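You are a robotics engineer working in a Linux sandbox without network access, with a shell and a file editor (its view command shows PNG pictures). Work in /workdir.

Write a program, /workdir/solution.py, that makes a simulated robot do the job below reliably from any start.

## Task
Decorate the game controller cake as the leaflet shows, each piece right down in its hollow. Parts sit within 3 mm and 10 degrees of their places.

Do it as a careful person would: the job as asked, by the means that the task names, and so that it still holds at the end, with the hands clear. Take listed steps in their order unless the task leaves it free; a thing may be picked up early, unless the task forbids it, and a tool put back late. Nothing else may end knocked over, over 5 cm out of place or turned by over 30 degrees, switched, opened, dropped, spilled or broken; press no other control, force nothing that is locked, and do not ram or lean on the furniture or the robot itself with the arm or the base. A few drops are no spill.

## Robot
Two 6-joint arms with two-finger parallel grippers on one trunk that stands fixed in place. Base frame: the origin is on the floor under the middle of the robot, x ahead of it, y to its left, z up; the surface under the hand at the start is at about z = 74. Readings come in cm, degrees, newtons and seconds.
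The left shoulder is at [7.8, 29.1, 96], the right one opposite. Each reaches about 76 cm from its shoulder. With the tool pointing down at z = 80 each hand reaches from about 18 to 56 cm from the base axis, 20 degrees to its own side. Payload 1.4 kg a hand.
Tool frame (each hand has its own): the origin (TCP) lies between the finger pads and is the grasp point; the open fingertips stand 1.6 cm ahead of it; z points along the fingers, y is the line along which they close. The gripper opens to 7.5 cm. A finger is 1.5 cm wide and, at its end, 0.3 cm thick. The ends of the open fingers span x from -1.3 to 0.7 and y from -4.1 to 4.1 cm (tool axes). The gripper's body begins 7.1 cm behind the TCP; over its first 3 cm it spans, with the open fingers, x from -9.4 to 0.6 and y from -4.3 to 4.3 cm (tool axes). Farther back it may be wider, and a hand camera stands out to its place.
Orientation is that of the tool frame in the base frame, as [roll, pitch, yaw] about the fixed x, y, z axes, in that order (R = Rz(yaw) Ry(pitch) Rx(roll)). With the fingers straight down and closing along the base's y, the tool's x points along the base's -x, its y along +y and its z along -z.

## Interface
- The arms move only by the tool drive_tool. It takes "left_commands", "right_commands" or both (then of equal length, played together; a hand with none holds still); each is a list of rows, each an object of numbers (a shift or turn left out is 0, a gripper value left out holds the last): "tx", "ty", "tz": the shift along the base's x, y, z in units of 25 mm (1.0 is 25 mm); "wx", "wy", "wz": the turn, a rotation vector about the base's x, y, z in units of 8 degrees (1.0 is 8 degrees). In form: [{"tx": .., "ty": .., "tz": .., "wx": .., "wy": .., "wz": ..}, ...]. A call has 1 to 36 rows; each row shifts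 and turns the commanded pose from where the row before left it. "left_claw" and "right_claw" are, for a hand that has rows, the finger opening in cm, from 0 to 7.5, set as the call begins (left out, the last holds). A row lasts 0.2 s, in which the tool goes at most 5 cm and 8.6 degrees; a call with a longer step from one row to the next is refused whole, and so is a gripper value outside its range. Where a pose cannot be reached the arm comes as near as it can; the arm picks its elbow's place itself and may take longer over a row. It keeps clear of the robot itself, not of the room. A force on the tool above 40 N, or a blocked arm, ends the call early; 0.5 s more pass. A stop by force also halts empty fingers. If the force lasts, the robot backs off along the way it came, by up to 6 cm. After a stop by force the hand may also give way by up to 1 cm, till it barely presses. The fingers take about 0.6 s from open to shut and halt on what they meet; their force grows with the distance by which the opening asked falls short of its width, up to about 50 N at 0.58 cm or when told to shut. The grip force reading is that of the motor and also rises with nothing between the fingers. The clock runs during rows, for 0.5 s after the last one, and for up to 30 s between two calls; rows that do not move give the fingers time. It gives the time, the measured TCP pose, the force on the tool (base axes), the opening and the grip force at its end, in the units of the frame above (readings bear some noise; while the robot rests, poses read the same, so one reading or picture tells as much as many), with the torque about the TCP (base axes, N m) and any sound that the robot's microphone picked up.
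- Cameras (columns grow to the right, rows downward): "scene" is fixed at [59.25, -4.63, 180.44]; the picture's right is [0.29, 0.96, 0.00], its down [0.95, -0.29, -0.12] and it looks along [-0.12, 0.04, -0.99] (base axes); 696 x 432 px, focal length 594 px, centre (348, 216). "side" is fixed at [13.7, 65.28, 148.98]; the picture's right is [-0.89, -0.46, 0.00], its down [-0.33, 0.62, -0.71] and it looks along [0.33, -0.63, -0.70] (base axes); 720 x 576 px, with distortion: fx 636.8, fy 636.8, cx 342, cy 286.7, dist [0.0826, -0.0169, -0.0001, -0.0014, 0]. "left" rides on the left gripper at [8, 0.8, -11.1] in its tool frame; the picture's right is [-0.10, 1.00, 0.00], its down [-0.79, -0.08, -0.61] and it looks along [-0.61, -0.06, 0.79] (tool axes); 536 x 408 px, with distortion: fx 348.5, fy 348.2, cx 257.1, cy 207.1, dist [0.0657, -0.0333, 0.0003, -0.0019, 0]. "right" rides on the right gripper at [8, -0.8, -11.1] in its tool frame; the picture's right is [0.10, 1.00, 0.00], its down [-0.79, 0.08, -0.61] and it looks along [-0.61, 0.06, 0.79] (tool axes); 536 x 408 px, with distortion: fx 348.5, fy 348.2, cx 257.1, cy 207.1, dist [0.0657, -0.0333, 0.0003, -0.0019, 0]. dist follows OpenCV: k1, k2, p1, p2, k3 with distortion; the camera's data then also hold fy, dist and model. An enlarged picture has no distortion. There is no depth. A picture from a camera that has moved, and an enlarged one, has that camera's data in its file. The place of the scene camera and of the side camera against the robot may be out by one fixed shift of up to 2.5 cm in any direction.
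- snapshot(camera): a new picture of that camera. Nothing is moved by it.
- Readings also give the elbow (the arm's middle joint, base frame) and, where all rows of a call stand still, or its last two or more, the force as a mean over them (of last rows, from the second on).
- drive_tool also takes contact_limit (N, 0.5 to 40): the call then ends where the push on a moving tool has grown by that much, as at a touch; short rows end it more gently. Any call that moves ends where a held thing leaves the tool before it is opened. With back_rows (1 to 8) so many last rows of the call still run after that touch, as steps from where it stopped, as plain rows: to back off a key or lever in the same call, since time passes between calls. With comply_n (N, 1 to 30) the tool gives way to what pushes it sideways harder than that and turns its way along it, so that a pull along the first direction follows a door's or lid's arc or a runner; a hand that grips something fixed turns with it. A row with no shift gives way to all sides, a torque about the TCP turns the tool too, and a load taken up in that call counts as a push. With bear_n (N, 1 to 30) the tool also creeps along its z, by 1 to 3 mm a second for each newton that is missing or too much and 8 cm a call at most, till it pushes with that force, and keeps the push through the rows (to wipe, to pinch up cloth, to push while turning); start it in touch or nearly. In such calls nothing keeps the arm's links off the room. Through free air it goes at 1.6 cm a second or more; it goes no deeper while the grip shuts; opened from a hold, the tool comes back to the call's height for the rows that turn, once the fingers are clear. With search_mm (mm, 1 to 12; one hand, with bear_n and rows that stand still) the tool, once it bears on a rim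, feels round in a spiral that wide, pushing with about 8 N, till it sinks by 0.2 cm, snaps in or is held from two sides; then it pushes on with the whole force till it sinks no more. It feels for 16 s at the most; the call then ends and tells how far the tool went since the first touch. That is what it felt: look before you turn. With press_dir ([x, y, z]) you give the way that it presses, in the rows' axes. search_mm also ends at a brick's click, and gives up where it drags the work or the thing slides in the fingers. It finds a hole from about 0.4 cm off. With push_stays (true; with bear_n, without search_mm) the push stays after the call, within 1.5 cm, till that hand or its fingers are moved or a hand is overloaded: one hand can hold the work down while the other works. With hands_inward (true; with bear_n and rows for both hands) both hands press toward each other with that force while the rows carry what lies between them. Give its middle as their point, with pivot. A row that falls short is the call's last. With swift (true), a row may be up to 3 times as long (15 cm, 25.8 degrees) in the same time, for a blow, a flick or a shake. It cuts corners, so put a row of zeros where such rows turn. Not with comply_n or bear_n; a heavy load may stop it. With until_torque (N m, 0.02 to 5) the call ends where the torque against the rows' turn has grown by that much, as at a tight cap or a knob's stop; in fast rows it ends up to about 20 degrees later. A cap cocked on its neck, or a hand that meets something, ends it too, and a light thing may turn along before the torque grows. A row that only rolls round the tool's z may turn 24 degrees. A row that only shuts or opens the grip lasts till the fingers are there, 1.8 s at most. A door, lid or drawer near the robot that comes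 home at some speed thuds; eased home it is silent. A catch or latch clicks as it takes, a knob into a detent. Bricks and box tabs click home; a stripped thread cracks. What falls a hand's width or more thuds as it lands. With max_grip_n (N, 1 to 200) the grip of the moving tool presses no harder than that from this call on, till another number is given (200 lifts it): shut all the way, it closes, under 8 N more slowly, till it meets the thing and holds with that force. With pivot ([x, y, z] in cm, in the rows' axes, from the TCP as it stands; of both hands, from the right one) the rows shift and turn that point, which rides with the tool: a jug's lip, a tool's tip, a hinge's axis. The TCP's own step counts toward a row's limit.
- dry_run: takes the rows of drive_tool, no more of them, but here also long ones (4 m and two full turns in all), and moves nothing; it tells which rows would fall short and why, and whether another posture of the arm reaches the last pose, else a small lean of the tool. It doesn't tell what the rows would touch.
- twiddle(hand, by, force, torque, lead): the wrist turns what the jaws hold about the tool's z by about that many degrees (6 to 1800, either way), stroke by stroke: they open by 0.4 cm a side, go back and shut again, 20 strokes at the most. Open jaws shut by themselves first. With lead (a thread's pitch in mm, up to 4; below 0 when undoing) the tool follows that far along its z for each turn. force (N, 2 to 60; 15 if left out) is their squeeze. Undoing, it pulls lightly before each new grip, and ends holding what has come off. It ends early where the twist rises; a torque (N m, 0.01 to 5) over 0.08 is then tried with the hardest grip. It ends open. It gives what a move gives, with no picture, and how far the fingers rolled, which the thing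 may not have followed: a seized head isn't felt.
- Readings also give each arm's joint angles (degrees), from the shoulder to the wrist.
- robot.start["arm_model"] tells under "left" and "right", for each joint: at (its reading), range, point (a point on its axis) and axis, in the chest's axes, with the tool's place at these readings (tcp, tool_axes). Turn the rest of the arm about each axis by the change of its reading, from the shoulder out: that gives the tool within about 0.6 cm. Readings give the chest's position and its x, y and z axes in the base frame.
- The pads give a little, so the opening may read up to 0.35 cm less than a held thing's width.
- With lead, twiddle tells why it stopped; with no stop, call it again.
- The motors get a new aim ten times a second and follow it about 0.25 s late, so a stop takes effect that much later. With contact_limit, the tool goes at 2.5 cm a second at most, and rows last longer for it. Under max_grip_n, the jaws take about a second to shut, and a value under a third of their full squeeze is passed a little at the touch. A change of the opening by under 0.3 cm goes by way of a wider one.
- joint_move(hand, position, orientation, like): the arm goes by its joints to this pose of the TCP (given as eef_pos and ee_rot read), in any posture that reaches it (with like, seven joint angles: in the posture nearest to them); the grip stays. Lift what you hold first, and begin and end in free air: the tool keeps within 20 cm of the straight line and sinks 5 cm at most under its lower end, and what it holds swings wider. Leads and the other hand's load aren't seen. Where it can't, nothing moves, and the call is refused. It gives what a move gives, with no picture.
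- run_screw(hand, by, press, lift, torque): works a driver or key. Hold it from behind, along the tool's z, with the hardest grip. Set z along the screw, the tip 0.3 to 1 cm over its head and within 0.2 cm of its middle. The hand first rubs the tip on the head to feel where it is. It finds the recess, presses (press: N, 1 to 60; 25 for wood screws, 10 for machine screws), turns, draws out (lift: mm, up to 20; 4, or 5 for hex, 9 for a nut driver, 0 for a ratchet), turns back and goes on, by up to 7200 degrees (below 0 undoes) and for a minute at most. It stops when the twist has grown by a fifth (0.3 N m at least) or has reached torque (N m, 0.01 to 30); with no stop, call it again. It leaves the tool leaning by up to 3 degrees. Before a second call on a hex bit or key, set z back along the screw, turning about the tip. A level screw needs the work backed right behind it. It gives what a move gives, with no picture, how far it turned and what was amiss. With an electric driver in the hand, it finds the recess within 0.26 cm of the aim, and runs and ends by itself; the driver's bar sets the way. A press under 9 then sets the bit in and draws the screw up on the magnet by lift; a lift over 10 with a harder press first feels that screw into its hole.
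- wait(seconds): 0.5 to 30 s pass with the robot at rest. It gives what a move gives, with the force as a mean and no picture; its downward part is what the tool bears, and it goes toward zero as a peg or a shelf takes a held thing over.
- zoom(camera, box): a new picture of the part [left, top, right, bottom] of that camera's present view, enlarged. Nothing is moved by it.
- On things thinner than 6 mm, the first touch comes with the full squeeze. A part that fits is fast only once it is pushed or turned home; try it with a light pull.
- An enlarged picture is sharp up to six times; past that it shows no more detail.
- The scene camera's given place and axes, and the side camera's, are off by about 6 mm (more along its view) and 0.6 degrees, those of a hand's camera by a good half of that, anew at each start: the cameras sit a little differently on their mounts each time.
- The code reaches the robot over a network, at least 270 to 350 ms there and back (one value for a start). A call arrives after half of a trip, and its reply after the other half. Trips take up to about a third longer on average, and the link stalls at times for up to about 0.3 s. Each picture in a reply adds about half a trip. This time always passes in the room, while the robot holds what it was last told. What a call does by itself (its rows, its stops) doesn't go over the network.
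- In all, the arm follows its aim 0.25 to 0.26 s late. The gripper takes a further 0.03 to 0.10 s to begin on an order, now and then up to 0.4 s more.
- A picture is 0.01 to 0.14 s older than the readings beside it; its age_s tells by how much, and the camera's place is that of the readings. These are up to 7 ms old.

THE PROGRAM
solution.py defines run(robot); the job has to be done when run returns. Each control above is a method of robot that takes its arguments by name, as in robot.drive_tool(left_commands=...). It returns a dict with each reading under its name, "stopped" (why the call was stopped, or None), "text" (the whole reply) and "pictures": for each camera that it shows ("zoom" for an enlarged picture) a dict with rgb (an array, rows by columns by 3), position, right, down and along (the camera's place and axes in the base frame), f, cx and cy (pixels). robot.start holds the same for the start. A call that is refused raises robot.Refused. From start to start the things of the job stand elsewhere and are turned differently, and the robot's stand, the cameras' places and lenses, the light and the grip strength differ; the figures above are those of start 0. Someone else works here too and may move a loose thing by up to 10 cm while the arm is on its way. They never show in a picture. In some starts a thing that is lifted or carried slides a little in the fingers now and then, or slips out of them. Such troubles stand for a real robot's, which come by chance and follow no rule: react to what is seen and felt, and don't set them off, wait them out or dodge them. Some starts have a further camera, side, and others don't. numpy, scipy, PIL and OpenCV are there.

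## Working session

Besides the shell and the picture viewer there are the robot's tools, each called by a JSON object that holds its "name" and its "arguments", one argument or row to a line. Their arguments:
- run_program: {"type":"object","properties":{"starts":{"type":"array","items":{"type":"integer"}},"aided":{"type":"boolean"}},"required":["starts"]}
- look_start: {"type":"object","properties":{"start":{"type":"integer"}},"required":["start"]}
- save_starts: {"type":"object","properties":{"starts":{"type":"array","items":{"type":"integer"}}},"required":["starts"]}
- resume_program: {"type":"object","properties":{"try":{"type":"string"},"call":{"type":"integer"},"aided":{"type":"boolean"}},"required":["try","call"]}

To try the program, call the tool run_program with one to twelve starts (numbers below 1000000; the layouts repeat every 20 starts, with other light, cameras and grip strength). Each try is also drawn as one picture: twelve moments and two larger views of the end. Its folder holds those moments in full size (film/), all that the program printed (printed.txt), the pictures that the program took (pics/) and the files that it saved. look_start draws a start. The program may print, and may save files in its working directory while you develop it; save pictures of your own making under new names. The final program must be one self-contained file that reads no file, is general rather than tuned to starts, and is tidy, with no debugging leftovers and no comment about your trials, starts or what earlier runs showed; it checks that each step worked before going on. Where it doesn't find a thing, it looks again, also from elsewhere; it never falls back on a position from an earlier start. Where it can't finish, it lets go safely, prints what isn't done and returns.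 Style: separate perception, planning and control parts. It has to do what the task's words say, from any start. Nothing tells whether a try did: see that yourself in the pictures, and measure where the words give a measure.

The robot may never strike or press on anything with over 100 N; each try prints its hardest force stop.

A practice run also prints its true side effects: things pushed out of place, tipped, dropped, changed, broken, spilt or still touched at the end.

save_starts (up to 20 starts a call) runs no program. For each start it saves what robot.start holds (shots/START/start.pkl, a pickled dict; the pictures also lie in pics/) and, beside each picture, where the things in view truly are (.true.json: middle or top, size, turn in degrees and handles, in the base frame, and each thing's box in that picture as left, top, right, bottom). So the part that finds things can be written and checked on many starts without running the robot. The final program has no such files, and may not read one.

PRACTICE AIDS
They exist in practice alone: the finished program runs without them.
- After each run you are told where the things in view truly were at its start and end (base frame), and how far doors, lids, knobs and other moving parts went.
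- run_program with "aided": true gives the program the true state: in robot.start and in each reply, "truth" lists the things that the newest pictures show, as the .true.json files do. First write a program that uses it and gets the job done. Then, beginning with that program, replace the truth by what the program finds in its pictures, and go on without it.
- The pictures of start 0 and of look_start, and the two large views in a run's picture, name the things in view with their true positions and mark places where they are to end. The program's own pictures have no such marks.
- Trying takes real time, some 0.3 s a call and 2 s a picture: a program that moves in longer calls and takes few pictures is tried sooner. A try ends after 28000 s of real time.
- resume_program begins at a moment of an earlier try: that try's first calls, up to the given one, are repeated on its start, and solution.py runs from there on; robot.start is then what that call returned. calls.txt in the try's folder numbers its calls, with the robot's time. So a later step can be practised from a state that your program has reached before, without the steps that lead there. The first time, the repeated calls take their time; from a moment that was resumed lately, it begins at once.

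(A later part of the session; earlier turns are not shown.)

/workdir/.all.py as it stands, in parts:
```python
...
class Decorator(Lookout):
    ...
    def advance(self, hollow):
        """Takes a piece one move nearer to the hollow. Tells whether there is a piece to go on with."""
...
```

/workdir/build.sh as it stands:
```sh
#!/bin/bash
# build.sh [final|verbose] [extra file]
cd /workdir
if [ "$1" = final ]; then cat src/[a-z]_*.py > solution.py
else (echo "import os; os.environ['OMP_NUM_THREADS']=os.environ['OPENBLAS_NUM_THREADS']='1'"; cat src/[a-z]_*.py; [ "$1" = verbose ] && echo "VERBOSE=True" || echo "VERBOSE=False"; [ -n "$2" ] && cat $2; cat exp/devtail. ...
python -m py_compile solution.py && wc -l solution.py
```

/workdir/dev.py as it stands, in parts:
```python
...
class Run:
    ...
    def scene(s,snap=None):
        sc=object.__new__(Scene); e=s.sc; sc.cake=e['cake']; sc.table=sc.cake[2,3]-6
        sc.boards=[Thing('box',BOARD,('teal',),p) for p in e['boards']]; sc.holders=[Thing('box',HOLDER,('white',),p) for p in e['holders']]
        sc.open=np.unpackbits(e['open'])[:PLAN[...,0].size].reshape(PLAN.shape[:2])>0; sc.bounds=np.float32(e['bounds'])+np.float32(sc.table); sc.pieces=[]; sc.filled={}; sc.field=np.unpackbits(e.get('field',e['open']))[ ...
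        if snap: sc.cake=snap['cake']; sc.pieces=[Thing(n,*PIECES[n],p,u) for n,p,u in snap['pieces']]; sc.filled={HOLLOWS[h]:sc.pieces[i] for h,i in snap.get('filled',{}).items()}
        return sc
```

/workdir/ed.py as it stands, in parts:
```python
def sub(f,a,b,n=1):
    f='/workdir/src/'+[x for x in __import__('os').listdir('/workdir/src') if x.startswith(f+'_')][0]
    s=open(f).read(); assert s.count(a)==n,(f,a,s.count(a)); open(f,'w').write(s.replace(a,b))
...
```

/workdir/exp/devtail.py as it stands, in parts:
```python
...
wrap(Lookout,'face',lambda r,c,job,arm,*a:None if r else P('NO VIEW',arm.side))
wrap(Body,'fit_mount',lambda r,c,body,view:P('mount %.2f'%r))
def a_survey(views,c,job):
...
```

```bash
cd /workdir && cat src/i_*.py
```

```text
# =====================================================================================================================
# The job: looking round, then picking, regrasping and setting in piece by piece, with a check after each step.
# =====================================================================================================================

# Poses of a hand for a look round, and for a wider one: distance and bearing from its base, height, lean and heading.
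ROUND = ((25, 8, 25, 5, 8), (33, 4, 29, 15, 4), (37, -32, 28, 15, -15), (29, -42, 25, 5, -15), (19, 5, 24, -6, 5))
WIDER_ROUND = ROUND + ((42, -10, 30, 30, -10), (42, -30, 30, 30, -30), (22, -20, 26, 0, -20))
ENTERED = 0.28  # how far under the rim a piece has to be for being in its hollow
MISHAPS = (Setback, ValueError, cv2.error)  # a fit to a bad picture may fail in its arithmetic


class Lookout:
    """Moves the arms about and keeps the scene up to date with their cameras."""

    def __init__(self, robot):
        self.arms = left, right = Arm(robot, "left"), Arm(robot, "right")
        left.other, right.other = right, left
        self.scene = None

    def rise(self, arm, planner, step=1.2):
        path = planner.ascent(arm, arm.angles)
        if len(path) > 1:
            arm.follow(path[:0:-3][::-1], step)

    def way(self, arm, goals, planner):
        """Corners of a clear way that the robot allows, to the first goal that has one; None if none has."""
        ways = (corners for goal in goals for corners in itertools.islice(planner.routes(arm, goal), 6))
        return next(filter(arm.can_follow, ways), None)

    def travel(self, arm, goals, planner):
        """Takes the arm to the first goal that it can get to, if need be by parking the other. Tells whether it did."""
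        self.rise(arm, planner)
        corners = self.way(arm, goals, planner)
        if corners is None and not arm.other.piece:
            self.park(arm.other)
            corners = self.way(arm, goals, planner)
        if corners is not None:
            arm.swing(corners)
        return corners is not None

    def park(self, arm):
        if self.scene is None:
            arm.swing([arm.home])
        elif np.abs(arm.angles - arm.home).max() > 3 * DEG:
            planner = Planner(self.scene, arm.piece)
            self.rise(arm, planner)
            corners = self.way(arm, [arm.home], planner)
            arm.swing([arm.kinematics.limited(raised(arm.angles, 10)), arm.home] if corners is None else corners)

    def make_room(self, arm, angles, gap):
        """Parks the other arm if it is idle and would be nearer than this to the arm at these angles."""
        if not arm.other.piece and gap_between(balls(arm.body, angles), balls(arm.other.body, arm.other.angles)) < gap:
            self.park(arm.other)

    def face(self, arm, planner, target, radius, cost, others=None):
        """Brings an empty hand's camera to a good place for seeing the target. Tells whether it did.

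        `others` are the angles that the other arm is going to have, if it is at work.
        """
        if arm.opening < 7:
            self.rise(arm, planner)
            arm.spread(OPEN)
        goals = planner.viewpoints(arm, target, radius, cost, arm.other.home if others is None else others)
        if not len(goals):
            return False
        self.make_room(arm, goals[0], 12)
        return np.abs(goals[0] - arm.angles).max() < 2 * DEG or self.travel(arm, goals[:6], planner)

    def peer(self, planner, target, radius, cost, span, far=False):
        """A view of the target by the nearer, or the farther, of the empty hands that can get to one."""
        for arm in sorted(self.arms, key=lambda arm: np.linalg.norm(target - arm.kinematics.base), reverse=far):
            if not arm.piece and self.face(arm, planner, target, radius, cost):
                return arm.look(target, span)
        raise Setback("neither hand can get a view")

    def survey(self):
        """Looks over the table and calibrates the hands on the cake, anew if that is moved. Returns the views."""
        for arm in self.arms:
            self.park(arm)
            arm.spread(OPEN)
        for stances in 2 * [ROUND] + 2 * [WIDER_ROUND]:
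            views = self.look_round(stances)
            cake = self.calibrate(views, None)
            if cake is not None and self.cake_stayed(views):
                self.scene = Scene(cake, views)
                views += self.circle_cake()
                if self.cake_stayed(views):
                    self.scene = Scene(self.calibrate(views, cake), views)
                    return views
        raise Setback("the cake is not to be seen, or doesn't stay where it is")

    def look_round(self, stances):
        """Both hands' views from these stances. At first, each camera is set right by the table and its fingers."""
        views = []
        for arm in self.arms:
            for stance in stances:
                arm.swing([arm.stance(*stance)])
                views.append(arm.look())
                if not arm.body.mounts:
                    arm.body.tint = views[-1].wood_tint()
                if self.scene is None and not arm.body.mount_is_sure:
                    arm.body.fit_mount(arm.look(carry(arm.tool, [-EX])[0], 8.5))
            arm.swing([arm.home])
        return views

    def circle_cake(self):
        """Both hands' views of the cake, from close by and from several sides."""
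        planner, middle, views = Planner(self.scene), self.scene.cake[:3, 3], []
        for arm in self.arms:
            toward = unit((middle - arm.kinematics.base) * [1, 1, 0])
            for heading, elevation in ((-65, 35), (-25, 62), (0, 30), (25, 55), (65, 35)):
                direction = about(2, heading * DEG) @ toward - np.tan(elevation * DEG) * EZ
                if self.face(arm, planner, middle, 3, looking_along(direction, 30)):
                    views.append(arm.look(middle, 27))
            self.park(arm)
        return views

    def cake_stayed(self, views):
        """Tells whether a new view from the same place bears out the first of the views that shows the cake."""
        for view, before, _ in sightings(views, None):
            arm = next(arm for arm in self.arms if arm.body is view.body)
            arm.swing([view.posture[:6]])
            again = arm.look()
            arm.swing([arm.home])
            return shows_cake_again(again, before)
        return False

    def calibrate(self, views, cake):
        """Calibrates the arms on the cake, which is near the given pose if there is one. Returns its pose, if known."""
        bodies = [arm.body for arm in self.arms]
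        for body in bodies:
            body.errors = Body.USUAL if cake is None else body.errors
        for _ in range(3 if cake is None else 2):
            found = list(sightings(views, cake))
            if not found:
                break
            best = max((fit for _, fit, _ in found), key=lambda fit: fit.support ** 2 * fit.seen)
            seen = [(view, inverse(view.pose) @ fit.place, information) for view, fit, information in found]
            cake = calibrate(bodies, seen, best.place if cake is None else cake)
        for view in views:
            view.update()
        return cake

    def look_again(self):
        """Finds the cake and the boards anew, as they may have been moved. Returns the views of the table."""
        self.follow_cake()
        for arm in self.arms:
            self.park(arm)
            arm.spread(OPEN)
        views = self.look_round(ROUND)
        self.scene.furnish(views)
        return views

    def follow_cake(self):
        """Finds the cake anew, and takes what sits in it along."""
        scene = self.scene
        for arm in self.arms:
            self.park(arm)
        for far in (False, True):
            view = self.peer(Planner(scene), scene.cake[:3, 3], 4, looking_along(EX - 2 * EZ, 38), 40, far)
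            fit, _ = find_cake(view, scene.cake[2, 3], view.covered)
            if fit.support > 0.4 and fit.seen > 60:
                move = difference(fit.place, scene.cake) * [1, 1, 0, 0, 0, 1]
                cake = nudged(scene.cake, move) if np.any(np.abs(move) > spreads(0.6, 1.5 * DEG)) else scene.cake
                for piece in scene.filled.values():
                    piece.pose = cake @ inverse(scene.cake) @ piece.pose
                scene.cake = cake
                return

    def examine(self, piece):
        """Looks closely, from up to four sides, at where a piece is thought to be. Tells whether it is there."""
        scene, shape, offset = self.scene, piece.shape, abs(piece.shape.parts[0][:, 2].mean())
        floor = scene.ground()[cells(piece.pose[:3, 3])]
        near = np.minimum(piece.pose[:3, 3], [np.inf, np.inf, floor + shape.size[2] / 2 + offset])
        piece.pose, piece.sure = pose(piece.pose[:3, :3], near), False
        planner, on_cake, views, seen, axis = Planner(scene, piece), scene.is_cake(floor), [], {}, EZ
        for elevation in (60, 40 if on_cake else 25, 45, 45):
            cost = looking_down(elevation, [near - view.pose[:3, 3] for view in views], axis=axis)
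            span = 2 * shape.radius + 4 * offset + (3.5 if views and not on_cake else 6.5)
            view = self.peer(planner, near, shape.radius, cost, span)
            views.append(Anchor(scene).set_right(view) if on_cake else view)
            pixel = scene.pick_out(view, piece.name, near, 2 + shape.radius)
            if pixel is not None:
                seen[view] = pixel
                near = meeting_point(seen, seen.values(), near)
            if 2 * len(seen) < len(views):
                break
            if len(views) > 1:
                piece.pose = pose(piece.pose[:3, :3], near)
                fit, clear = locate(scene, piece, views, 1 + offset)
                support = sorted(fit.supports)[-2]
                piece.pose, piece.sure, axis = fit.place, support > 0.45, fit.place[:3, 2] if shape is BUTTON else EZ
                if clear and support > 0.62:
                    break
        return piece.sure

    def take_stock(self, views):
        """Finds the pieces that the views show, and looks at each closely; then searches for those that are missing."""
        scene, wanted = self.scene, [hollow.piece for hollow in HOLLOWS]
        likely = {name: [place for place, _ in scene.candidates(views, name)] for name in PIECES}
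        for name, places in likely.items():
            count = max(1, wanted.count(name))
            scene.pieces += [Thing(name, *PIECES[name], pose(position=place)) for place in places[:count]]
        left_to_right = sorted(scene.pieces, key=lambda piece: -piece.pose[1, 3])
        missing = [piece for piece in left_to_right if not self.confirm(piece)]
        views = self.look_again()
        for piece in missing:
            self.search(piece.name, piece.pose[:3, 3], views, 12 if piece.name in wanted else 1)

    def confirm(self, piece):
        """Tells whether a close look finds the piece, and strikes it from the scene if not."""
        try:
            self.examine(piece)
        except MISHAPS as mishap:
            print(f"{piece.name}: {mishap}")
        if not piece.sure:
            self.scene.pieces.remove(piece)
        return piece.sure

    def search(self, name, near, views, looks):
        """Seeks a piece in the views, then with further looks: near a place, and wherever none has shown.

        Returns the piece, if it is found.
        """
        scene, tried = self.scene, []
        reach = np.min([np.linalg.norm(PLAN - arm.kinematics.base[:2], axis=-1) for arm in self.arms], 0)
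        unseen = (scene.field & (reach < 68)) * (0.05 + np.exp(-(np.linalg.norm(PLAN - near[:2], axis=-1) / 12) ** 2))
        for number in range(looks + 1):
            if number:
                index = np.unravel_index(np.argmax(blurred(np.float32(unseen), 3 / CELL) * scene.field), unseen.shape)
                target, views = np.r_[PLAN[index], scene.ground()[index] + 1], []
                unseen *= np.where(np.linalg.norm(PLAN - target[:2], axis=-1) < 5, 0.3, 1)
                with suppress(Setback):
                    views = [self.peer(Planner(scene), target, 1, looking_along(-EZ, 32), 30, number % 3 == 0)]
            for view in views:
                unseen *= np.where(scene.overlooked(view), 0.03 if number else 0.6, 1)
            for place, _ in scene.candidates(views, name)[:3]:
                if all(np.linalg.norm(place - other) > 2 for other in tried[-6:]):
                    tried.append(place)
                    scene.pieces.append(Thing(name, *PIECES[name], pose(position=place)))
                    if self.confirm(scene.pieces[-1]):
                        return scene.pieces[-1]
        return None


class Decorator(Lookout):
    """Takes the pieces to their hollows."""

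    def __init__(self, robot):
        super().__init__(robot)
        self.tried, self.misfits = [], 0  # stances used for the present hollow; insertions tried with the present hold

    def spare(self, hollow):
        """A piece for the hollow, seen closely; None if none is to be found."""
        seat = (self.scene.cake @ hollow.seat())[:3, 3]
        loose = [piece for piece in self.scene.pieces
                 if piece.name == hollow.piece and piece not in self.scene.filled.values()]
        loose.sort(key=lambda piece: (piece.sure, np.linalg.norm(piece.pose[:3, 3] - seat)))
        if loose and (loose[0].sure or self.confirm(loose[0])):
            return loose[0]
        found = self.search(hollow.piece, loose[0].pose[:3, 3] if loose else seat, self.look_again(), 14)
        return found or next(iter(loose[1:]), None)

    def approach(self, arm, angles, planner):
        """Takes the arm to where it can come straight down to these angles."""
        self.tried.append((arm, angles))
        self.make_room(arm, angles, ARM_GAP + 3)
        if not self.travel(arm, planner.ascent(arm, angles)[-1:], planner):
            self.tried += 2 * self.tried[-1:]
            raise Setback(f"there is no clear way for the {arm.side} arm")

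    def pick(self, handling):
        """Picks up the piece. Returns the arm that holds it."""
        piece, choice = handling.piece, handling.choose_grasp()
        piece.sure = False
        if not choice:
            raise Setback(f"there is no way to grasp the {piece.name}")
        arm, angles, grasp = choice
        tool, width = arm.body.tool(angles), grasp.widths[0]
        self.rise(arm, handling)
        arm.spread(width + 2 * PICK_GAP)
        self.approach(arm, angles, handling)
        for part in (0.4, 0):
            tool = self.aim_at(arm, piece, tool)
            arm.slide(shifted(tool, part * (arm.tool[2, 3] - tool[2, 3]) * EZ), free=part > 0)
        if np.linalg.norm(difference(tool, arm.tool)[:3]) > 0.7:
            self.look_again()
            raise Setback(f"the fingers are held up beside the {piece.name}")
        arm.trim(tool, spreads(0.1, 2.5 * DEG))
        hold = gripped(piece.shape, inverse(arm.tool) @ piece.pose)
        arm.shut()
        if not width - 0.5 < arm.opening < width + 0.3:
            arm.spread(width + 2 * PICK_GAP)
            raise Setback(f"the fingers missed the {piece.name}")
        arm.piece, arm.grasp, arm.hold, self.misfits = piece, grasp, hold, 0
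        self.rise(arm, handling)
        self.check_hold(arm)
        return arm

    def aim_at(self, arm, piece, tool):
        """Looks at a piece that is about to be grasped. Returns the tool's pose for that, as it now needs to be."""
        scene, middle = self.scene, piece.pose[:3, 3]
        view = arm.look(middle, 2 * piece.shape.radius + 4)
        sight = scene.sight(view, piece, scene.ground()[cells(middle)])
        fit = refit(piece, piece.pose, [sight], firmness([0.3, 0.3, 0.1], np.array([1, 1, 3]) * DEG), 1.0, EZ)
        if fit.seen < 0.3 * len(silhouette(view, piece.shape, piece.pose)[0]):
            return tool
        move = difference(fit.place, piece.pose)
        if fit.support < 0.45 or np.linalg.norm(move[:3]) > 1.0 or np.linalg.norm(move[3:]) > 10 * DEG:
            raise Setback(f"the {piece.name} is no longer where it was")
        tool = shifted(tool, move[:3]) if piece.shape.round else fit.place @ inverse(piece.pose) @ tool
        piece.pose = fit.place
        return tool

    def check_hold(self, arm):
        """Looks how the piece sits in the fingers."""
        view = arm.look((arm.tool @ arm.hold)[:3, 3], 2 * arm.piece.shape.radius + 2.5)
        firm = firmness([0.25, 0.08, 0.25], np.array([1.5, 5, 1.5]) * DEG, view.tool[:3, :3])
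        fit = refit(arm.piece, view.tool @ arm.hold, [Sight(view, view.covered)], firm, 1.0, view.tool[:3, 1])
        if fit.support > 0.5:
            arm.hold = inverse(view.tool) @ fit.place

    def put_down(self, arm, handling, angles, place):
        """Leaves the held piece on the table, to be grasped anew."""
        piece, tool = arm.piece, arm.body.tool(angles)
        self.approach(arm, angles, handling)
        self.check_hold(arm)
        tips = carry(tool, gripper_points(arm.opening, 4))
        lowest = np.r_[carry(tool, arm.load_points()), tips - 0.2 * EZ][:, 2].min()
        tool = shifted(tool, (place[2, 3] - piece.shape.drop(place[:3, :3]) - lowest) * EZ)
        arm.slide(shifted(tool, 1.5 * EZ))
        arm.slide(shifted(tool, -0.3 * EZ), 0.4, False)
        arm.ease()
        piece.pose = pose(nearest_rest(piece.shape, place[:3, :3])[0], (arm.tool @ arm.hold)[:3, 3])
        arm.spread(arm.opening + 2 * PICK_GAP + 0.1)
        self.rise(arm, handling)

    def measure(self, arm, hollow, anchors):
        """Sees with both cameras where the held piece is over the cake. Returns the cake's pose as the arm reads it."""
        scene, piece, views = self.scene, arm.piece, []
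        target = carry(scene.cake, [(*hollow.place, piece.shape.size[2] / 2)])[0]
        for each in (arm, arm.other):
            piece.pose = anchors[arm].move @ arm.tool @ arm.hold
            views.append(anchors[each].set_right(each.look(target, 9 + piece.shape.size[2])))
        own, start = views[0], views[0].tool @ arm.hold
        covers = [own.gripper, views[1].mask(arm.parts(own.tool), 0.2)]
        sights = [Sight(view, cover | scene.hidden(view, start[:3, 3], scene.cake[2, 3], piece, False),
                        anchors[each].doubt, 0.3) for view, cover, each in zip(views, covers, (arm, arm.other))]
        firm = firmness(0.4, np.array([1.5, 4, 1.5]) * DEG, own.tool[:3, :3])
        fit = refit(piece, start, sights, firm, 1.0, own.tool[:3, 1])
        if max(fit.supports) < 0.55:
            self.check_hold(arm)
            raise Setback(f"the {piece.name} doesn't show clearly in the fingers")
        linked = any(sight.doubt < 0.1 and support > 0.5 for sight, support in zip(sights, fit.supports))
        if not linked or self.misfits == 1 and any(sight.doubt == Anchor.UNKNOWN for sight in sights):
            self.follow_cake()
            raise Setback("the cake's hollows don't show where they were")
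        arm.hold = inverse(own.tool) @ shifted(fit.place, fit.drifts[0])
        anchors[arm].move = fit.place @ inverse(arm.tool @ arm.hold)
        return inverse(anchors[arm].move) @ scene.cake

    def insert(self, arm, handling, angles, place):
        """Sets the held piece into its hollow while the other hand's camera watches, and lets go of it."""
        scene, hollow, piece, planned = self.scene, handling.hollow, arm.piece, arm.body.tool(angles)
        seat = pose((inverse(scene.cake) @ place)[:3, :3], hollow.seat()[:3, 3])
        target, anchors = carry(scene.cake, [(*hollow.place, 0.4)])[0], {each: Anchor(scene) for each in self.arms}
        self.misfits += 1
        self.approach(arm, angles, handling)
        own_ray = target - (planned @ arm.body.mount)[:3, 3]
        self.face(arm.other, handling, target, 0.8, looking_down(32, [own_ray], 75), angles)
        inward = unit((arm.kinematics.base - target) * [1, 1, 0])
        bearings = (2 * self.misfits + np.array([-2, -1])) * 140 * DEG
        offsets = [0.02 * inward, *0.08 * about(2, bearings) @ inward]
        if not any(self.try_entering(arm, hollow, seat, anchors, planned, offset) for offset in offsets):
            raise Setback(f"the {piece.name} won't go into its hollow")
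        piece.pose = scene.cake @ seat
        arm.spread(arm.opening + 2 * RELEASE_GAP + 0.1)
        self.rise(arm, handling, 0.5)
        views = [(anchor.set_right(each.look(piece.pose[:3, 3], 9 + piece.shape.size[2])), anchor.doubt)
                 for each, anchor in anchors.items()]
        seated = seated_pose(scene, piece, hollow, views)
        if seated is None:
            raise Setback(f"the {piece.name} doesn't seem to sit right")
        piece.pose, piece.sure, scene.filled[hollow] = seated, True, piece

    def try_entering(self, arm, hollow, seat, anchors, planned, offset):
        """Lines the held piece up over its hollow and lowers it. Tells whether it went in; lifts it again if not."""
        shape = arm.piece.shape
        foot = pose(position=-shape.size[2] / 2 * seat[2, :3])
        tolerances = spreads([0.04, 0.04, 0.08], np.array([1.5, 1.5, 10 if shape.round else 2.6 / shape.radius]) * DEG)
        for look in range(4):
            cake = self.measure(arm, hollow, anchors)
            rim, frame = cake @ shifted(seat, hollow.depth * EZ) @ foot, arm.hold @ foot
            tool = rim @ inverse(frame)
            room = carry(inverse(cake) @ tool, gripper_points(arm.opening, 4))[:, 2].min()
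            if room < min(hollow.depth, 1) - 0.22 or np.linalg.norm(difference(tool, planned)[3:]) > 10 * DEG:
                raise Setback(f"the {arm.piece.name} sits otherwise in the fingers than was planned for")
            start = arm.tool
            moves = arm.line_up(shifted(rim, offset - 0.1 * EZ), frame, tolerances)
            if moves <= look and np.linalg.norm(difference(arm.tool, start)[:3]) < 0.8:
                break

        def sunk():
            return difference(rim, arm.tool @ frame)[2]

        arm.dip(min(0.7, room) - sunk())
        for _ in range(2):
            if 0.12 < sunk() < min(hollow.depth, room) - 0.2:
                arm.slide(shifted(arm.tool, (sunk() - min(hollow.depth + 0.15, room)) * EZ), 0.25, False)
        arm.ease()
        if sunk() > max(ENTERED, 0.4 * hollow.depth):
            return True
        arm.dip(-HOVER - sunk())
        return False

    def advance(self, hollow):
        """Takes a piece one move nearer to the hollow. Tells whether there is a piece to go on with."""
        for arm in self.arms:
            if arm.piece:
                arm.ease()
            if arm.adrift and not arm.other.piece:
                self.park(arm.other)
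        arm = next((arm for arm in self.arms if arm.piece), None)
        piece = arm.piece if arm else self.spare(hollow)
        if piece is None:
            return False
        if not arm and lies_at(piece.shape, piece.pose, self.scene.cake @ hollow.seat(), 0.27):
            self.scene.filled[hollow] = piece
            return True
        handling = Handling(self.scene, self.arms, piece, hollow, self.tried)
        arm = arm or self.pick(handling)
        angles, place, final = handling.choose_destination(arm, self.misfits < 3)
        (self.insert if final else self.put_down)(arm, handling, angles, place)
        return True

    def fill(self, hollow):
        """Works at a hollow till its piece sits in it, or till too much has gone wrong."""
        self.tried = []
        for _ in range(16):
            try:
                if hollow in self.scene.filled or not self.advance(hollow):
                    break
            except MISHAPS as mishap:
                print(f"{hollow.piece}: {mishap}")
        self.let_go(hollow)

    def let_go(self, hollow):
        """Puts down whatever is still held."""
        for arm in self.arms * 3:
            try:
                if arm.piece:
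                    handling = Handling(self.scene, self.arms, arm.piece, hollow, self.tried)
                    self.put_down(arm, handling, *handling.refuge(arm))
            except MISHAPS as mishap:
                print(f"{hollow.piece}: {mishap}")

    def inspect(self):
        """Looks at the whole cake with each hand. A hollow whose piece doesn't show right in it counts as empty."""
        scene, middle, views = self.scene, self.scene.cake[:3, 3], []
        for arm in self.arms:
            direction = unit(middle - arm.kinematics.base) - 0.7 * EZ
            if self.face(arm, Planner(scene), middle, 4, looking_along(direction, 34)):
                anchor = Anchor(scene)
                views.append((anchor.set_right(arm.look(middle, 24)), anchor.doubt))
            self.park(arm)
        for hollow, piece in list(scene.filled.items()):
            if views and seated_pose(scene, piece, hollow, views) is None:
                scene.filled.pop(hollow).sure = False

    def decorate(self):
        """Takes the leaflet's steps in their order, and within a step the hollows that are farther away first."""
        for _ in range(3):
            for step in STEPS:
                for hollow in sorted(step, key=lambda hollow: -(self.scene.cake @ hollow.seat())[0, 3]):
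                    self.fill(hollow)
                if not all(hollow in self.scene.filled for hollow in step):
                    break
            else:
                self.inspect()
            if len(self.scene.filled) == len(HOLLOWS):
                return


def run(robot):
    job = Decorator(robot)
    for _ in range(3):
        try:
            if job.scene is None or not job.scene.pieces:
                job.take_stock(job.survey())
            job.decorate()
            break
        except MISHAPS as mishap:
            print(f"Interrupted: {mishap}")
    for arm in 2 * job.arms:
        with suppress(*MISHAPS):
            job.park(arm)
    undone = [hollow.piece for hollow in HOLLOWS if job.scene is None or hollow not in job.scene.filled]
    print("Not in place: " + ", ".join(undone) if undone else "All pieces are in place.")
```

```bash
cd /workdir && cat src/d_*.py && grep -n "def find_fingers" -A45 src/c_*.py
```

```text
# =====================================================================================================================
# Perception, second part: where the cake is, and where the hands and their cameras truly are.
# =====================================================================================================================


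def camera_pose(picture):
    left, _, right = np.linalg.svd(np.c_[picture["right"], picture["down"], picture["along"]])
    return pose(left @ right, picture["position"])


def read_pose(readings, side):
    rotation = Rotation.from_euler("xyz", readings[side + "_ee_rot"], degrees=True)
    return pose(rotation.as_matrix(), readings[side + "_eef_pos"])


class Body:
    """What is known of one arm and its camera beyond their readings.

    A posture is the six angles as read, followed by the side (-1 to 1) to which each joint's slack is taken up.
    The errors are six joint offsets, the slack of swing and roll, the sag of the three pitch joints, a shift of the
    arm's base, and a shift and turn of the tool.
    """

    SPREAD = np.r_[[2.5 * DEG] * 6, [0.1 * DEG] * 2, [0.4 * DEG] * 3, [0.3] * 3, [0.1] * 3, [0.3 * DEG] * 3]
    USUAL = np.r_[[0] * 6, 0.17 * DEG, 0.13 * DEG, [0] * 12]

    def __init__(self, side, start):
        self.kinematics = Kinematics(start["arm_model"][side], np.array(start["chest position"]))
        self.given_mount = inverse(read_pose(start, side)) @ camera_pose(start["pictures"][side])
        self.mount, self.tint, self.errors = self.given_mount, WOOD_TINT, self.USUAL
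        self.mounts, self.mount_is_sure = [], False  # those found so far, with their supports; whether two agree well

    @staticmethod
    def offsets(angles, errors):
        levers = np.sin(np.cumsum(angles[..., 1:4], -1))
        sag = errors[8:11] * (np.cumsum(levers[..., ::-1], -1)[..., ::-1] - [1.8, 1.4, 0.5])
        return errors[:6] + np.concatenate([0 * sag[..., :1], sag, 0 * sag[..., :2]], -1)

    def slack(self, errors=None):
        errors = self.errors if errors is None else errors
        return np.r_[errors[6], 0, 0, 0, 0, errors[7]]

    def tool(self, posture, errors=None):
        """The tool's true pose at a posture, or at bare angles."""
        errors = self.errors if errors is None else errors
        angles = posture[..., :6] + self.offsets(posture[..., :6], errors)
        if posture.shape[-1] > 6:
            angles = angles - posture[..., 6:] * self.slack(errors)
        return shifted(self.kinematics.forward(angles), errors[11:14]) @ pose(turn(errors[17:]), errors[14:17])

    def angles(self, tool):
        """The angles at which the tool truly has this pose."""
        errors = self.errors
        angles = self.kinematics.solve(shifted(tool @ inverse(pose(turn(errors[17:]), errors[14:17])), -errors[11:14]))
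        return angles - self.offsets(angles - self.offsets(angles - errors[:6], errors), errors)

    def fit_mount(self, view):
        """Finds the camera's place on the gripper once more, and takes the one that most views bear out."""
        fit = find_fingers(view, view.pose @ inverse(self.given_mount))
        self.mounts.append((inverse(fit.place) @ view.pose, fit.support))
        mounts, supports = map(np.array, zip(*self.mounts))
        votes = (np.linalg.norm(mounts[:, None, :3, 3] - mounts[:, :3, 3], axis=-1) < 0.25) @ supports
        self.mount, self.mount_is_sure = mounts[np.argmax(votes + supports)], votes.max() > 1.2


def find_fingers(view, tool):
    """Fits the outline of the open fingers, searching all round the tool's expected pose."""
    colours = "black brown white"
    fingers, fits = Thing("fingers", Shape(finger_parts(view.opening)[:4]), (colours,) * 4), []
    sight = Sight(view, view.mask([carry(tool, part) for part in gripper_parts(view.opening)[4:-1]], 0.6))
    for depth in np.linspace(-2, 2, 11):
        start = shifted(tool, depth * unit(tool[:3, 3] - view.pose[:3, 3]))
        points, normals, _ = silhouette(view, fingers.shape, start)
        pixels = view.project(carry(start, points))
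        shown = view.shows(pixels, sight.hidden)
        shift = best_shift(view.share(colours), pixels[shown], normals[shown], 1.5 * view.scale(start[:3, 3]))
        fits += [fit_thing(fingers, place, [sight], firmness(0.5, 0.3 * DEG), 0.4, tool)
                 for place in (start, slid(view, start, shift))]
    return max(fits, key=lambda fit: fit.support)


def find_cake(view, level, hidden):
    """Searches a whole view for the cake, whose top is at about this level. Returns its fit and information."""
    cell, corner = 0.4, np.array([10, -70])
    plan = corner + cell * np.stack(np.meshgrid(np.arange(200), np.arange(350)), -1)
    pixels = view.project(np.dstack([plan, np.full(plan.shape[:2], level)]))
    icing = np.float32((sampled(icing_share(view), pixels) - 0.4) * view.shows(pixels, hidden))
    matches = []
    for rotation in yaws(60):
        top = np.zeros((101, 101), np.uint8)
        fill(top, (CAKE_TOP @ rotation.T)[:, :2] / cell + 50)
        pattern = np.float32(1.5 * top - 0.5 * cv2.dilate(top, disc(4)))
        for hollow in HOLLOWS:
            fill(pattern, (hollow.rim_points() @ rotation.T)[:, :2] / cell + 50, -4)
        scores = cv2.filter2D(icing, -1, pattern, borderType=cv2.BORDER_CONSTANT)
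        matches.append((scores.max(), pose(rotation, np.r_[plan.reshape(-1, 2)[scores.argmax()], level])))
    matches.sort(key=lambda match: -match[0])
    starts = [shifted(place, way * (place[:3, 3] - view.pose[:3, 3]))
              for _, place in matches[:4] for way in (-0.06, 0, 0.06)]
    return max((fit_cake(view, start, hidden, firmness(3, 4 * DEG), 2) for start in starts),
               key=lambda found: found[0].support ** 2 * found[0].seen)


def sightings(views, cake):
    """The views that show the cake well, each with its fit and the information of that. Its rough pose may be given."""
    for view in views:
        view.update()
        fit, information = (find_cake(view, TABLE_LEVEL + CAKE_HEIGHT, view.covered) if cake is None else
                            fit_cake(view, cake, view.covered, firmness(1, 1.5 * DEG), 2))
        if fit.support > 0.55 and fit.seen > 60:
            yield view, fit, information


def shows_cake_again(view, before):
    """Whether a view shows the cake where an earlier fit from the same place had it."""
    after, _ = fit_cake(view, before.place, view.covered, firmness(0.5, 1 * DEG), 1.2)
    old, new = (view.project(carry(fit.place, [(*hollow.place, 0) for hollow in HOLLOWS])) for fit in (before, after))
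    shift = np.linalg.norm(new - old, axis=1).max() / view.scale(before.place[:3, 3])
    return after.support > 0.6 * before.support and shift < 0.6


def calibrate(bodies, seen_cakes, cake):
    """Adjusts the errors of the arms, and the cake's level pose, to all sightings of the cake. Returns that pose.

    Each is given as a view, the cake's pose in its camera's frame, and the information matrix of that in outer axes.
    """
    floor = np.linalg.inv(firmness(0.07, 0.12 * DEG))
    groups = []
    for body in bodies:
        own = [sighting for sighting in seen_cakes if sighting[0].body is body]
        spreads = [np.linalg.inv(information + firmness(5, 10 * DEG)) + floor for _, _, information in own]
        groups.append((np.array([view.posture for view, _, _ in own]), np.array([seen for _, seen, _ in own]),
                       np.array([np.linalg.inv(np.linalg.cholesky(spread)) for spread in spreads])))

    def unpack(values):
        errors = Body.USUAL + values[4:].reshape(len(bodies), -1) * Body.SPREAD
        return pose(about(2, np.arctan2(cake[1, 0], cake[0, 0]) + values[3] * DEG), cake[:3, 3] + values[:3]), errors

    def residuals(values):
        place, errors = unpack(values)
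        rows = [values[4:], values[:4] / 50]
        for body, own_errors, (postures, seen, whitening) in zip(bodies, errors, groups):
            if len(postures):
                places = body.tool(postures, own_errors) @ body.mount @ seen
                misses = np.c_[places[:, :3, 3] - place[:3, 3], turn_vector(places[:, :3, :3] @ place[:3, :3].T)]
                rows.append((whitening @ misses[..., None]).ravel())
        return np.concatenate(rows)

    values = least_squares(residuals, np.zeros(4 + len(bodies) * len(Body.SPREAD)), loss="soft_l1", f_scale=2).x
    place, errors = unpack(values)
    for body, own_errors in zip(bodies, errors):
        body.errors = own_errors
    return place
```

```bash
cd /workdir && cat ed.py; diff data/src_r35/c_vision.py src/c_vision.py; diff data/src_r35/d_calibration.py src/d_calibration.py; diff data/src_r35/i_job.py src/i_job.py
```

```text
def sub(f,a,b,n=1):
    f='/workdir/src/'+[x for x in __import__('os').listdir('/workdir/src') if x.startswith(f+'_')][0]
    s=open(f).read(); assert s.count(a)==n,(f,a,s.count(a)); open(f,'w').write(s.replace(a,b))
def span(f,a,b,new):
    """replace from the start of a up to (not including) b"""
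    f='/workdir/src/'+[x for x in __import__('os').listdir('/workdir/src') if x.startswith(f+'_')][0]
    s=open(f).read(); assert s.count(a)==1,(f,a,s.count(a)); i=s.index(a); j=s.index(b,i+1) if b else len(s); open(f,'w').write(s[:i]+new+s[j:])
31a32
>         self.mounts, self.mount_is_sure = [], False  # those found so far, with their supports; whether two agree well
58,67c59,80
<         """Finds the camera's place on the gripper from the outline of the open fingers. Returns the support."""
<         fingers = Thing("fingers", Shape(finger_parts(view.opening)[:4]), ("black brown white",) * 4)
<         hidden = view.mask([carry(view.tool, part) for part in gripper_parts(view.opening)[4:-1]], 0.6)
<         firm = firmness(0.5, 0.3 * DEG)
<         starts = [shifted(view.tool, view.pose[:3, 1:3] @ way) for way in itertools.product((-0.5, 0, 0.5), repeat=2)]
<         fit = max((fit_thing(fingers, start, [Sight(view, hidden)], firm, 0.4, view.tool) for start in starts),
<                   key=lambda fit: fit.support)
<         if fit.support > 0.5:
<             self.mount = inverse(fit.place) @ view.pose
<         return fit.support
---
>         """Finds the camera's place on the gripper once more, and takes the one that most views bear out."""
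>         fit = find_fingers(view, view.pose @ inverse(self.given_mount))
>         self.mounts.append((inverse(fit.place) @ view.pose, fit.support))
>         mounts, supports = map(np.array, zip(*self.mounts))
>         votes = (np.linalg.norm(mounts[:, None, :3, 3] - mounts[:, :3, 3], axis=-1) < 0.25) @ supports
>         self.mount, self.mount_is_sure = mounts[np.argmax(votes + supports)], votes.max() > 1.2
> 
> 
> def find_fingers(view, tool):
>     """Fits the outline of the open fingers, searching all round the tool's expected pose."""
>     colours = "black brown white"
>     fingers, fits = Thing("fingers", Shape(finger_parts(view.opening)[:4]), (colours,) * 4), []
>     sight = Sight(view, view.mask([carry(tool, part) for part in gripper_parts(view.opening)[4:-1]], 0.6))
>     for depth in np.linspace(-2, 2, 11):
>         start = shifted(tool, depth * unit(tool[:3, 3] - view.pose[:3, 3]))
>         points, normals, _ = silhouette(view, fingers.shape, start)
>         pixels = view.project(carry(start, points))
>         shown = view.shows(pixels, sight.hidden)
>         shift = best_shift(view.share(colours), pixels[shown], normals[shown], 1.5 * view.scale(start[:3, 3]))
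>         fits += [fit_thing(fingers, place, [sight], firmness(0.5, 0.3 * DEG), 0.4, tool)
>                  for place in (start, slid(view, start, shift))]
>     return max(fits, key=lambda fit: fit.support)
100c100
<                 if self.scene is None and arm.body.mount is arm.body.given_mount:
---
>                 if not arm.body.mounts:
101a102
>                 if self.scene is None and not arm.body.mount_is_sure:
```

```bash
cd /workdir && cat > e_tmp.py <<'EOF'
from ed import *
sub('i','''MISHAPS = (Setback''','''PATIENCE = 50  # setbacks in all, after which the job is given up
MISHAPS = (Setback''')
sub('i','''insertions tried with the present hold
''','''insertions tried with the present hold
        self.setbacks = 0
''')
sub('i','''                if hollow in self.scene.filled or not self.advance(hollow):
                    break
            except MISHAPS as mishap:
''','''                if hollow in self.scene.filled or self.setbacks >= PATIENCE or not self.advance(hollow):
                    break
            except MISHAPS as mishap:
                self.setbacks += 1
''')
EOF
python e_tmp.py && sed -i "s/wrap(Body,'fit_mount',lambda r,c,body,view:P('mount %.2f'%r))/wrap(Body,'fit_mount',lambda r,c,body,view:P('mount %.2f'%body.mounts[-1][1],body.mounts[-1][0][:3,3]-body.given_mount[:3,3],body.mount_is_sure))/" exp/devtail.py && grep -n fit_mount exp/devtail.py && ./build.sh dev && awk 'length>120' src/*.py
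```

```text
93:wrap(Body,'fit_mount',lambda r,c,body,view:P('mount %.2f'%body.mounts[-1][1],body.mounts[-1][0][:3,3]-body.given_mount[:3,3],body.mount_is_sure))
2539 solution.py
```

{"name": "run_program", "arguments": {
  "starts": [134,150,151,153,155]
}}

```text
start 134: the program ran to its end; ended at 1075 s after 612 calls; force stops 0; side effects: none; picture: runs/039_start134/film.png
truly, at the start (base frame, cm): controller cake middle [51.9, 0.9, 77.0], turned -87.0 degrees; pink sugar button middle [62.1, -34.9, 75.0], turned 32.0 degrees; green sugar button middle [53.8, -18.4, 75.9], turned 11.0 degrees; yellow sugar button middle [54.7, -32.6, 75.9], turned -156.0 degrees; orange sugar button middle [43.3, -26.9, 75.9], turned -163.0 degrees; sugar cross middle [61.4, 31.3, 75.8], turned 154.0 degrees; sugar bar middle [49.8, 41.2, 74.9], turned 109.0 degrees; chocolate thumb stick middle [56.3, 41.0, 76.4], turned 69.0 degrees; sugar bar middle [35.6, 22.2, 74.9], turned 27.0 degrees; chocolate thumb stick middle [36.4, 16.4, 76.4], turned -70.0 degrees; stick board middle [51.5, 29.5, 75.4], turned -90.0 degrees; red sugar button middle [46.5, -30.5, 75.9], turned 90.0 degrees; button board middle [51.5, -26.5, 74.5], turned -90.0 degrees
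truly, at the end (base frame, cm): controller cake middle [51.9, 0.9, 77.0], turned -87.0 degrees; pink sugar button middle [57.1, -7.8, 80.3], turned 61.0 degrees; green sugar button middle [54.7, -10.4, 80.3], turned 23.0 degrees; yellow sugar button middle [52.2, -8.0, 80.4], turned -155.0 degrees; orange sugar button middle [54.5, -5.4, 80.3], turned -144.0 degrees; sugar cross middle [54.0, 9.8, 80.3], turned -177.0 degrees; sugar bar middle [55.3, 3.1, 80.3], turned 92.0 degrees; chocolate thumb stick middle [49.3, 4.7, 80.4], turned 34.0 degrees; sugar bar middle [55.5, -0.9, 80.3], turned 93.0 degrees; chocolate thumb stick middle [49.6, -3.3, 80.4], turned -88.0 degrees; red sugar button middle [46.5, -30.5, 75.9], turned 90.0 degrees; stick board middle [51.5, 29.5, 75.4], turned -90.0 degrees; button board middle [51.5, -26.5, 74.5], turned -90.0 degrees
[108] bar: the bar won't go into its hollow
[176] All pieces are in place.

start 150: the program ran to its end; ended at 891 s after 509 calls; force stops 0; side effects: none; picture: runs/039_start150/film.png
truly, at the start (base frame, cm): controller cake middle [51.7, 2.3, 77.0], turned -85.0 degrees; pink sugar button middle [37.3, -18.3, 75.0], turned -141.0 degrees; green sugar button middle [36.1, -23.1, 75.0], turned 118.0 degrees; yellow sugar button middle [63.6, -32.3, 75.0], turned 5.0 degrees; orange sugar button middle [36.4, -3.5, 75.0], turned -151.0 degrees; sugar cross middle [43.9, 32.9, 75.9], turned 80.0 degrees; sugar bar middle [54.2, 35.2, 75.9], turned 95.0 degrees; chocolate thumb stick middle [61.8, 37.8, 76.4], turned -74.0 degrees; sugar bar middle [37.0, 22.4, 74.9], turned -137.0 degrees; chocolate thumb stick middle [63.0, 26.1, 76.4], turned -34.0 degrees; red sugar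 button middle [46.5, -30.5, 75.9], turned 90.0 degrees; button board middle [51.5, -26.5, 74.5], turned -90.0 degrees; stick board middle [51.5, 29.5, 75.4], turned -90.0 degrees; folded blue t-shirt middle [49.2, 77.1, 77.1], turned -89.0 degrees
truly, at the end (base frame, cm): controller cake middle [51.7, 2.3, 77.0], turned -85.0 degrees; pink sugar button middle [57.3, -6.1, 80.3], turned -129.0 degrees; green sugar button middle [54.9, -8.8, 80.3], turned 116.0 degrees; yellow sugar button middle [52.3, -6.5, 80.4], turned 33.0 degrees; orange sugar button middle [54.6, -3.9, 80.3], turned 174.0 degrees; sugar cross middle [53.5, 11.3, 80.3], turned 95.0 degrees; sugar bar middle [55.1, 4.7, 80.3], turned 94.0 degrees; chocolate thumb stick middle [49.0, 6.1, 80.4], turned -102.0 degrees; sugar bar middle [55.6, 0.6, 80.3], turned -85.0 degrees; chocolate thumb stick middle [49.6, -1.8, 80.4], turned -53.0 degrees; red sugar button middle [46.5, -30.5, 75.9], turned 90.0 degrees; button board middle [51.5, -26.5, 74.5], turned -90.0 degrees; stick board middle [51.5, 29.5, 75.4], turned -90.0 degrees
[153] All pieces are in place.

start 151: the program ran to its end; ended at 1124 s after 597 calls; force stops 0; side effects: none; picture: runs/039_start151/film.png
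truly, at the start (base frame, cm): controller cake middle [51.5, -8.5, 77.0], turned -90.0 degrees; pink sugar button middle [42.8, -39.9, 75.9], turned -170.0 degrees; green sugar button middle [59.6, -32.4, 75.9], turned -136.0 degrees; yellow sugar button middle [64.2, -39.9, 75.0], turned -143.0 degrees; orange sugar button middle [56.2, -26.3, 75.0], turned -178.0 degrees; sugar cross middle [63.5, 28.6, 74.9], turned 124.0 degrees; sugar bar middle [36.3, 6.8, 74.9], turned -99.0 degrees; chocolate thumb stick middle [39.1, 19.8, 76.4], turned 131.0 degrees; sugar bar middle [53.3, 29.6, 74.6], turned -9.0 degrees; chocolate thumb stick middle [46.2, 11.2, 77.4], turned -96.0 degrees; red sugar button middle [46.5, -40.5, 75.9], turned 90.0 degrees; folded blue t-shirt middle [49.2, 67.1, 77.1], turned -89.0 degrees; button board middle [51.5, -36.5, 74.5], turned -90.0 degrees; folded navy t-shirt middle [49.5, 67.5, 75.0], turned -91.0 degrees; stick board middle [51.5, 19.5, 75.4], turned -90.0 degrees
truly, at the end (base frame, cm): controller cake middle [51.5, -8.5, 77.0], turned -90.0 degrees; pink sugar button middle [56.3, -17.3, 80.3], turned -146.0 degrees; green sugar button middle [53.8, -19.8, 80.3], turned -123.0 degrees; yellow sugar button middle [51.4, -17.3, 80.4], turned -114.0 degrees; orange sugar button middle [53.8, -14.8, 80.3], turned -32.0 degrees; sugar cross middle [53.9, 0.3, 80.3], turned 90.0 degrees; sugar bar middle [55.1, -6.5, 80.3], turned -90.0 degrees; chocolate thumb stick middle [49.1, -12.5, 80.4], turned 98.0 degrees; sugar bar middle [55.2, -10.5, 80.3], turned 89.0 degrees; chocolate thumb stick middle [49.2, -4.5, 80.4], turned -115.0 degrees; red sugar button middle [46.5, -40.5, 75.9], turned 90.0 degrees; button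 board middle [51.5, -36.5, 74.5], turned -90.0 degrees; stick board middle [51.5, 19.5, 75.4], turned -90.0 degrees
[171] All pieces are in place.

start 153: the program ran to its end; ended at 1105 s after 573 calls; force stops 0; side effects: none; picture: runs/039_start153/film.png
truly, at the start (base frame, cm): controller cake middle [42.0, -7.0, 77.0], turned 14.0 degrees; pink sugar button middle [58.0, -31.9, 75.9], turned -9.0 degrees; green sugar button middle [66.5, -38.4, 75.0], turned 77.0 degrees; yellow sugar button middle [58.0, -44.5, 75.0], turned -172.0 degrees; orange sugar button middle [41.1, -29.3, 75.0], turned 93.0 degrees; sugar cross middle [67.5, 37.5, 75.4], turned -97.0 degrees; sugar bar middle [50.8, 13.3, 74.9], turned -174.0 degrees; chocolate thumb stick middle [45.3, 11.6, 76.4], turned 115.0 degrees; sugar bar middle [41.7, 34.1, 74.9], turned -171.0 degrees; chocolate thumb stick middle [39.4, 28.5, 76.4], turned 53.0 degrees; red sugar button middle [48.0, -35.7, 75.9], turned 91.0 degrees; button board middle [52.9, -31.6, 74.5], turned -89.0 degrees; stick board middle [58.5, 25.9, 75.4], turned -84.0 degrees
truly, at the end (base frame, cm): controller cake middle [42.0, -7.0, 77.0], turned 14.0 degrees; pink sugar button middle [49.3, 0.0, 80.3], turned 9.0 degrees; green sugar button middle [52.2, -1.9, 80.3], turned 119.0 degrees; yellow sugar button middle [50.4, -5.0, 80.4], turned -146.0 degrees; orange sugar button middle [47.4, -3.2, 80.3], turned -154.0 degrees; sugar cross middle [32.9, -6.9, 80.3], turned -166.0 degrees; sugar bar middle [42.9, -3.0, 80.3], turned -166.0 degrees; chocolate thumb stick middle [46.5, -8.3, 80.4], turned 92.0 degrees; sugar bar middle [39.2, -4.0, 80.3], turned -165.0 degrees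; chocolate thumb stick middle [38.7, -10.4, 80.4], turned -58.0 degrees; red sugar button middle [48.0, -35.7, 75.9], turned 91.0 degrees; button board middle [52.9, -31.6, 74.5], turned -89.0 degrees; stick board middle [58.5, 25.9, 75.4], turned -84.0 degrees
[171] All pieces are in place.

start 155: the program ran to its end; ended at 949 s after 535 calls; force stops 0; side effects: none; picture: runs/039_start155/film.png
truly, at the start (base frame, cm): controller cake middle [52.2, 0.2, 77.0], turned -88.0 degrees; pink sugar button middle [51.0, -32.2, 75.9], turned 156.0 degrees; green sugar button middle [48.8, -26.4, 75.9], turned 137.0 degrees; yellow sugar button middle [37.2, 6.2, 75.0], turned 179.0 degrees; orange sugar button middle [52.5, -21.5, 75.9], turned 164.0 degrees; sugar cross middle [43.7, 39.4, 74.9], turned 75.0 degrees; sugar bar middle [35.4, 21.1, 74.9], turned -15.0 degrees; chocolate thumb stick middle [36.7, 31.8, 76.4], turned -131.0 degrees; sugar bar middle [55.4, 37.6, 75.3], turned 71.0 degrees; chocolate thumb stick middle [64.0, 29.5, 75.2], turned 44.0 degrees; stick board middle [52.1, 27.9, 75.4], turned -92.0 degrees; red sugar button middle [47.4, -30.6, 75.9], turned 87.0 degrees; button board middle [52.6, -26.9, 74.5], turned -93.0 degrees
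truly, at the end (base frame, cm): controller cake middle [52.2, 0.2, 77.0], turned -88.0 degrees; pink sugar button middle [57.3, -8.5, 80.3], turned -178.0 degrees; green sugar button middle [54.9, -11.0, 80.3], turned -170.0 degrees; yellow sugar button middle [52.3, -8.6, 80.4], turned 124.0 degrees; orange sugar button middle [54.7, -6.0, 80.3], turned 152.0 degrees; sugar cross middle [54.4, 9.1, 80.3], turned 2.0 degrees; sugar bar middle [55.8, -1.6, 80.3], turned 93.0 degrees; chocolate thumb stick middle [49.7, 4.2, 80.4], turned -150.0 degrees; sugar bar middle [55.7, 2.3, 80.3], turned -89.0 degrees; chocolate thumb stick middle [49.9, -3.8, 80.4], turned 89.0 degrees; red sugar button middle [47.4, -30.6, 75.9], turned 87.0 degrees; stick board middle [52.0, 27.9, 75.4], turned -92.0 degrees; button board middle [52.6, -26.9, 74.5], turned -93.0 degrees
[160] All pieces are in place.
```

```bash
cd /workdir; ls runs/039_start134; for s in 134 150 151 153 155; do echo == $s; grep -E "mount|MISSED|SHORT|DRY|STOPPED|SOUND|NO VIEW|SEARCH|FOLLOW|CAKE MOVED|!!!|LAYOVER|UNCLEAR|^end" runs/039_start$s/log.txt | cut -c1-170; done
```

```text
calls.txt
ev.pkl
film
film.png
log.txt
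pics
printed.txt
solution.py
== 134
[2|9] mount 0.72 [ 0.29  0.3  -0.27] False
[4|12] mount 0.68 [ 0.28  0.31 -0.27] True
[9|22] mount 0.73 [-0.71 -0.51  0.32] False
[11|25] mount 0.71 [-0.67 -0.5   0.35] True
[60|141] dest [31.5  -7.5  74.57] tilt 0 LAYOVER bend 116 lean 49
[96|273]   MISSED [-0.3   0.33 -0.98]
[102|291]   MISSED [-0.26  0.02 -0.34]
[108|313]   MISSED [-0.33  0.31 -0.84]
[108|313] !!! bar: the bar won't go into its hollow
[176|530] !!! All pieces are in place.
== 150
[2|9] mount 0.72 [ 0.31  0.03 -0.32] False
[4|12] mount 0.70 [ 0.32  0.04 -0.32] True
[9|22] mount 0.69 [-0.45 -0.14  0.35] False
[11|25] mount 0.71 [-0.45 -0.14  0.35] True
[38|84] locate orange button [35.18 -2.27 74.98] tilt 0 s[0.85 0.86] UNCLEAR el [63, 32] [-0.5 -0.3]
[78|207]   MISSED [-0.22  0.02 -0.67]
[153|434] !!! All pieces are in place.
== 151
[2|9] mount 0.72 [-0.18 -0.14  0.08] False
[4|12] mount 0.68 [-0.18 -0.14  0.05] True
[9|22] mount 0.61 [ 0.08 -0.06  0.08] False
[11|25] mount 0.68 [ 0.08 -0.07  0.08] True
[79|205] dest [31.5  -7.5  74.82] tilt 167 LAYOVER bend 121 lean 54
[105|294] dest [31.    0.   74.84] tilt 90 LAYOVER bend 72 lean -1
[111|320] dest [ 31.  -14.5  74.8] tilt 0 LAYOVER bend 85 lean -36
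[154|450]   MISSED [-0.22  0.14 -0.39]
[171|505] !!! All pieces are in place.
== 153
[2|9] mount 0.73 [-0.45 -0.14  0.52] False
[4|12] mount 0.76 [-0.45 -0.14  0.52] True
[9|22] mount 0.78 [-0.81  0.36  0.5 ] False
[11|25] mount 0.70 [-0.82  0.33  0.49] True
[56|128] SEARCH stick [39.34 27.62 78.46]
[125|330] dest [ 32.   -51.75  74.97] tilt 0 LAYOVER bend 82 lean -35
[131|353] dest [ 36.   -46.    74.97] tilt 0 LAYOVER bend 87 lean -1
[157|434] dest [38.5 20.  75.6] tilt 89 LAYOVER bend 107 lean 48
[171|486] !!! All pieces are in place.
== 155
[2|9] mount 0.75 [ 0.69  0.13 -0.54] False
[4|12] mount 0.70 [ 1.44 -0.11 -1.6 ] False
[6|15] mount 0.70 [ 0.71  0.14 -0.51] True
[10|23] mount 0.73 [-0.   -0.38  0.2 ] False
[12|26] mount 0.73 [ 0.01 -0.38  0.21] True
[41|90] locate orange button [ 52.27 -21.39  75.88] tilt 0 s[0.95 0.88] UNCLEAR el [63, 25] [-0.4 -0.3]
[66|157]   MISSED [-0.28  0.05 -0.48]
[135|369] dest [31.   -7.   75.14] tilt 76 LAYOVER bend 100 lean 37
[160|453] !!! All pieces are in place.
```

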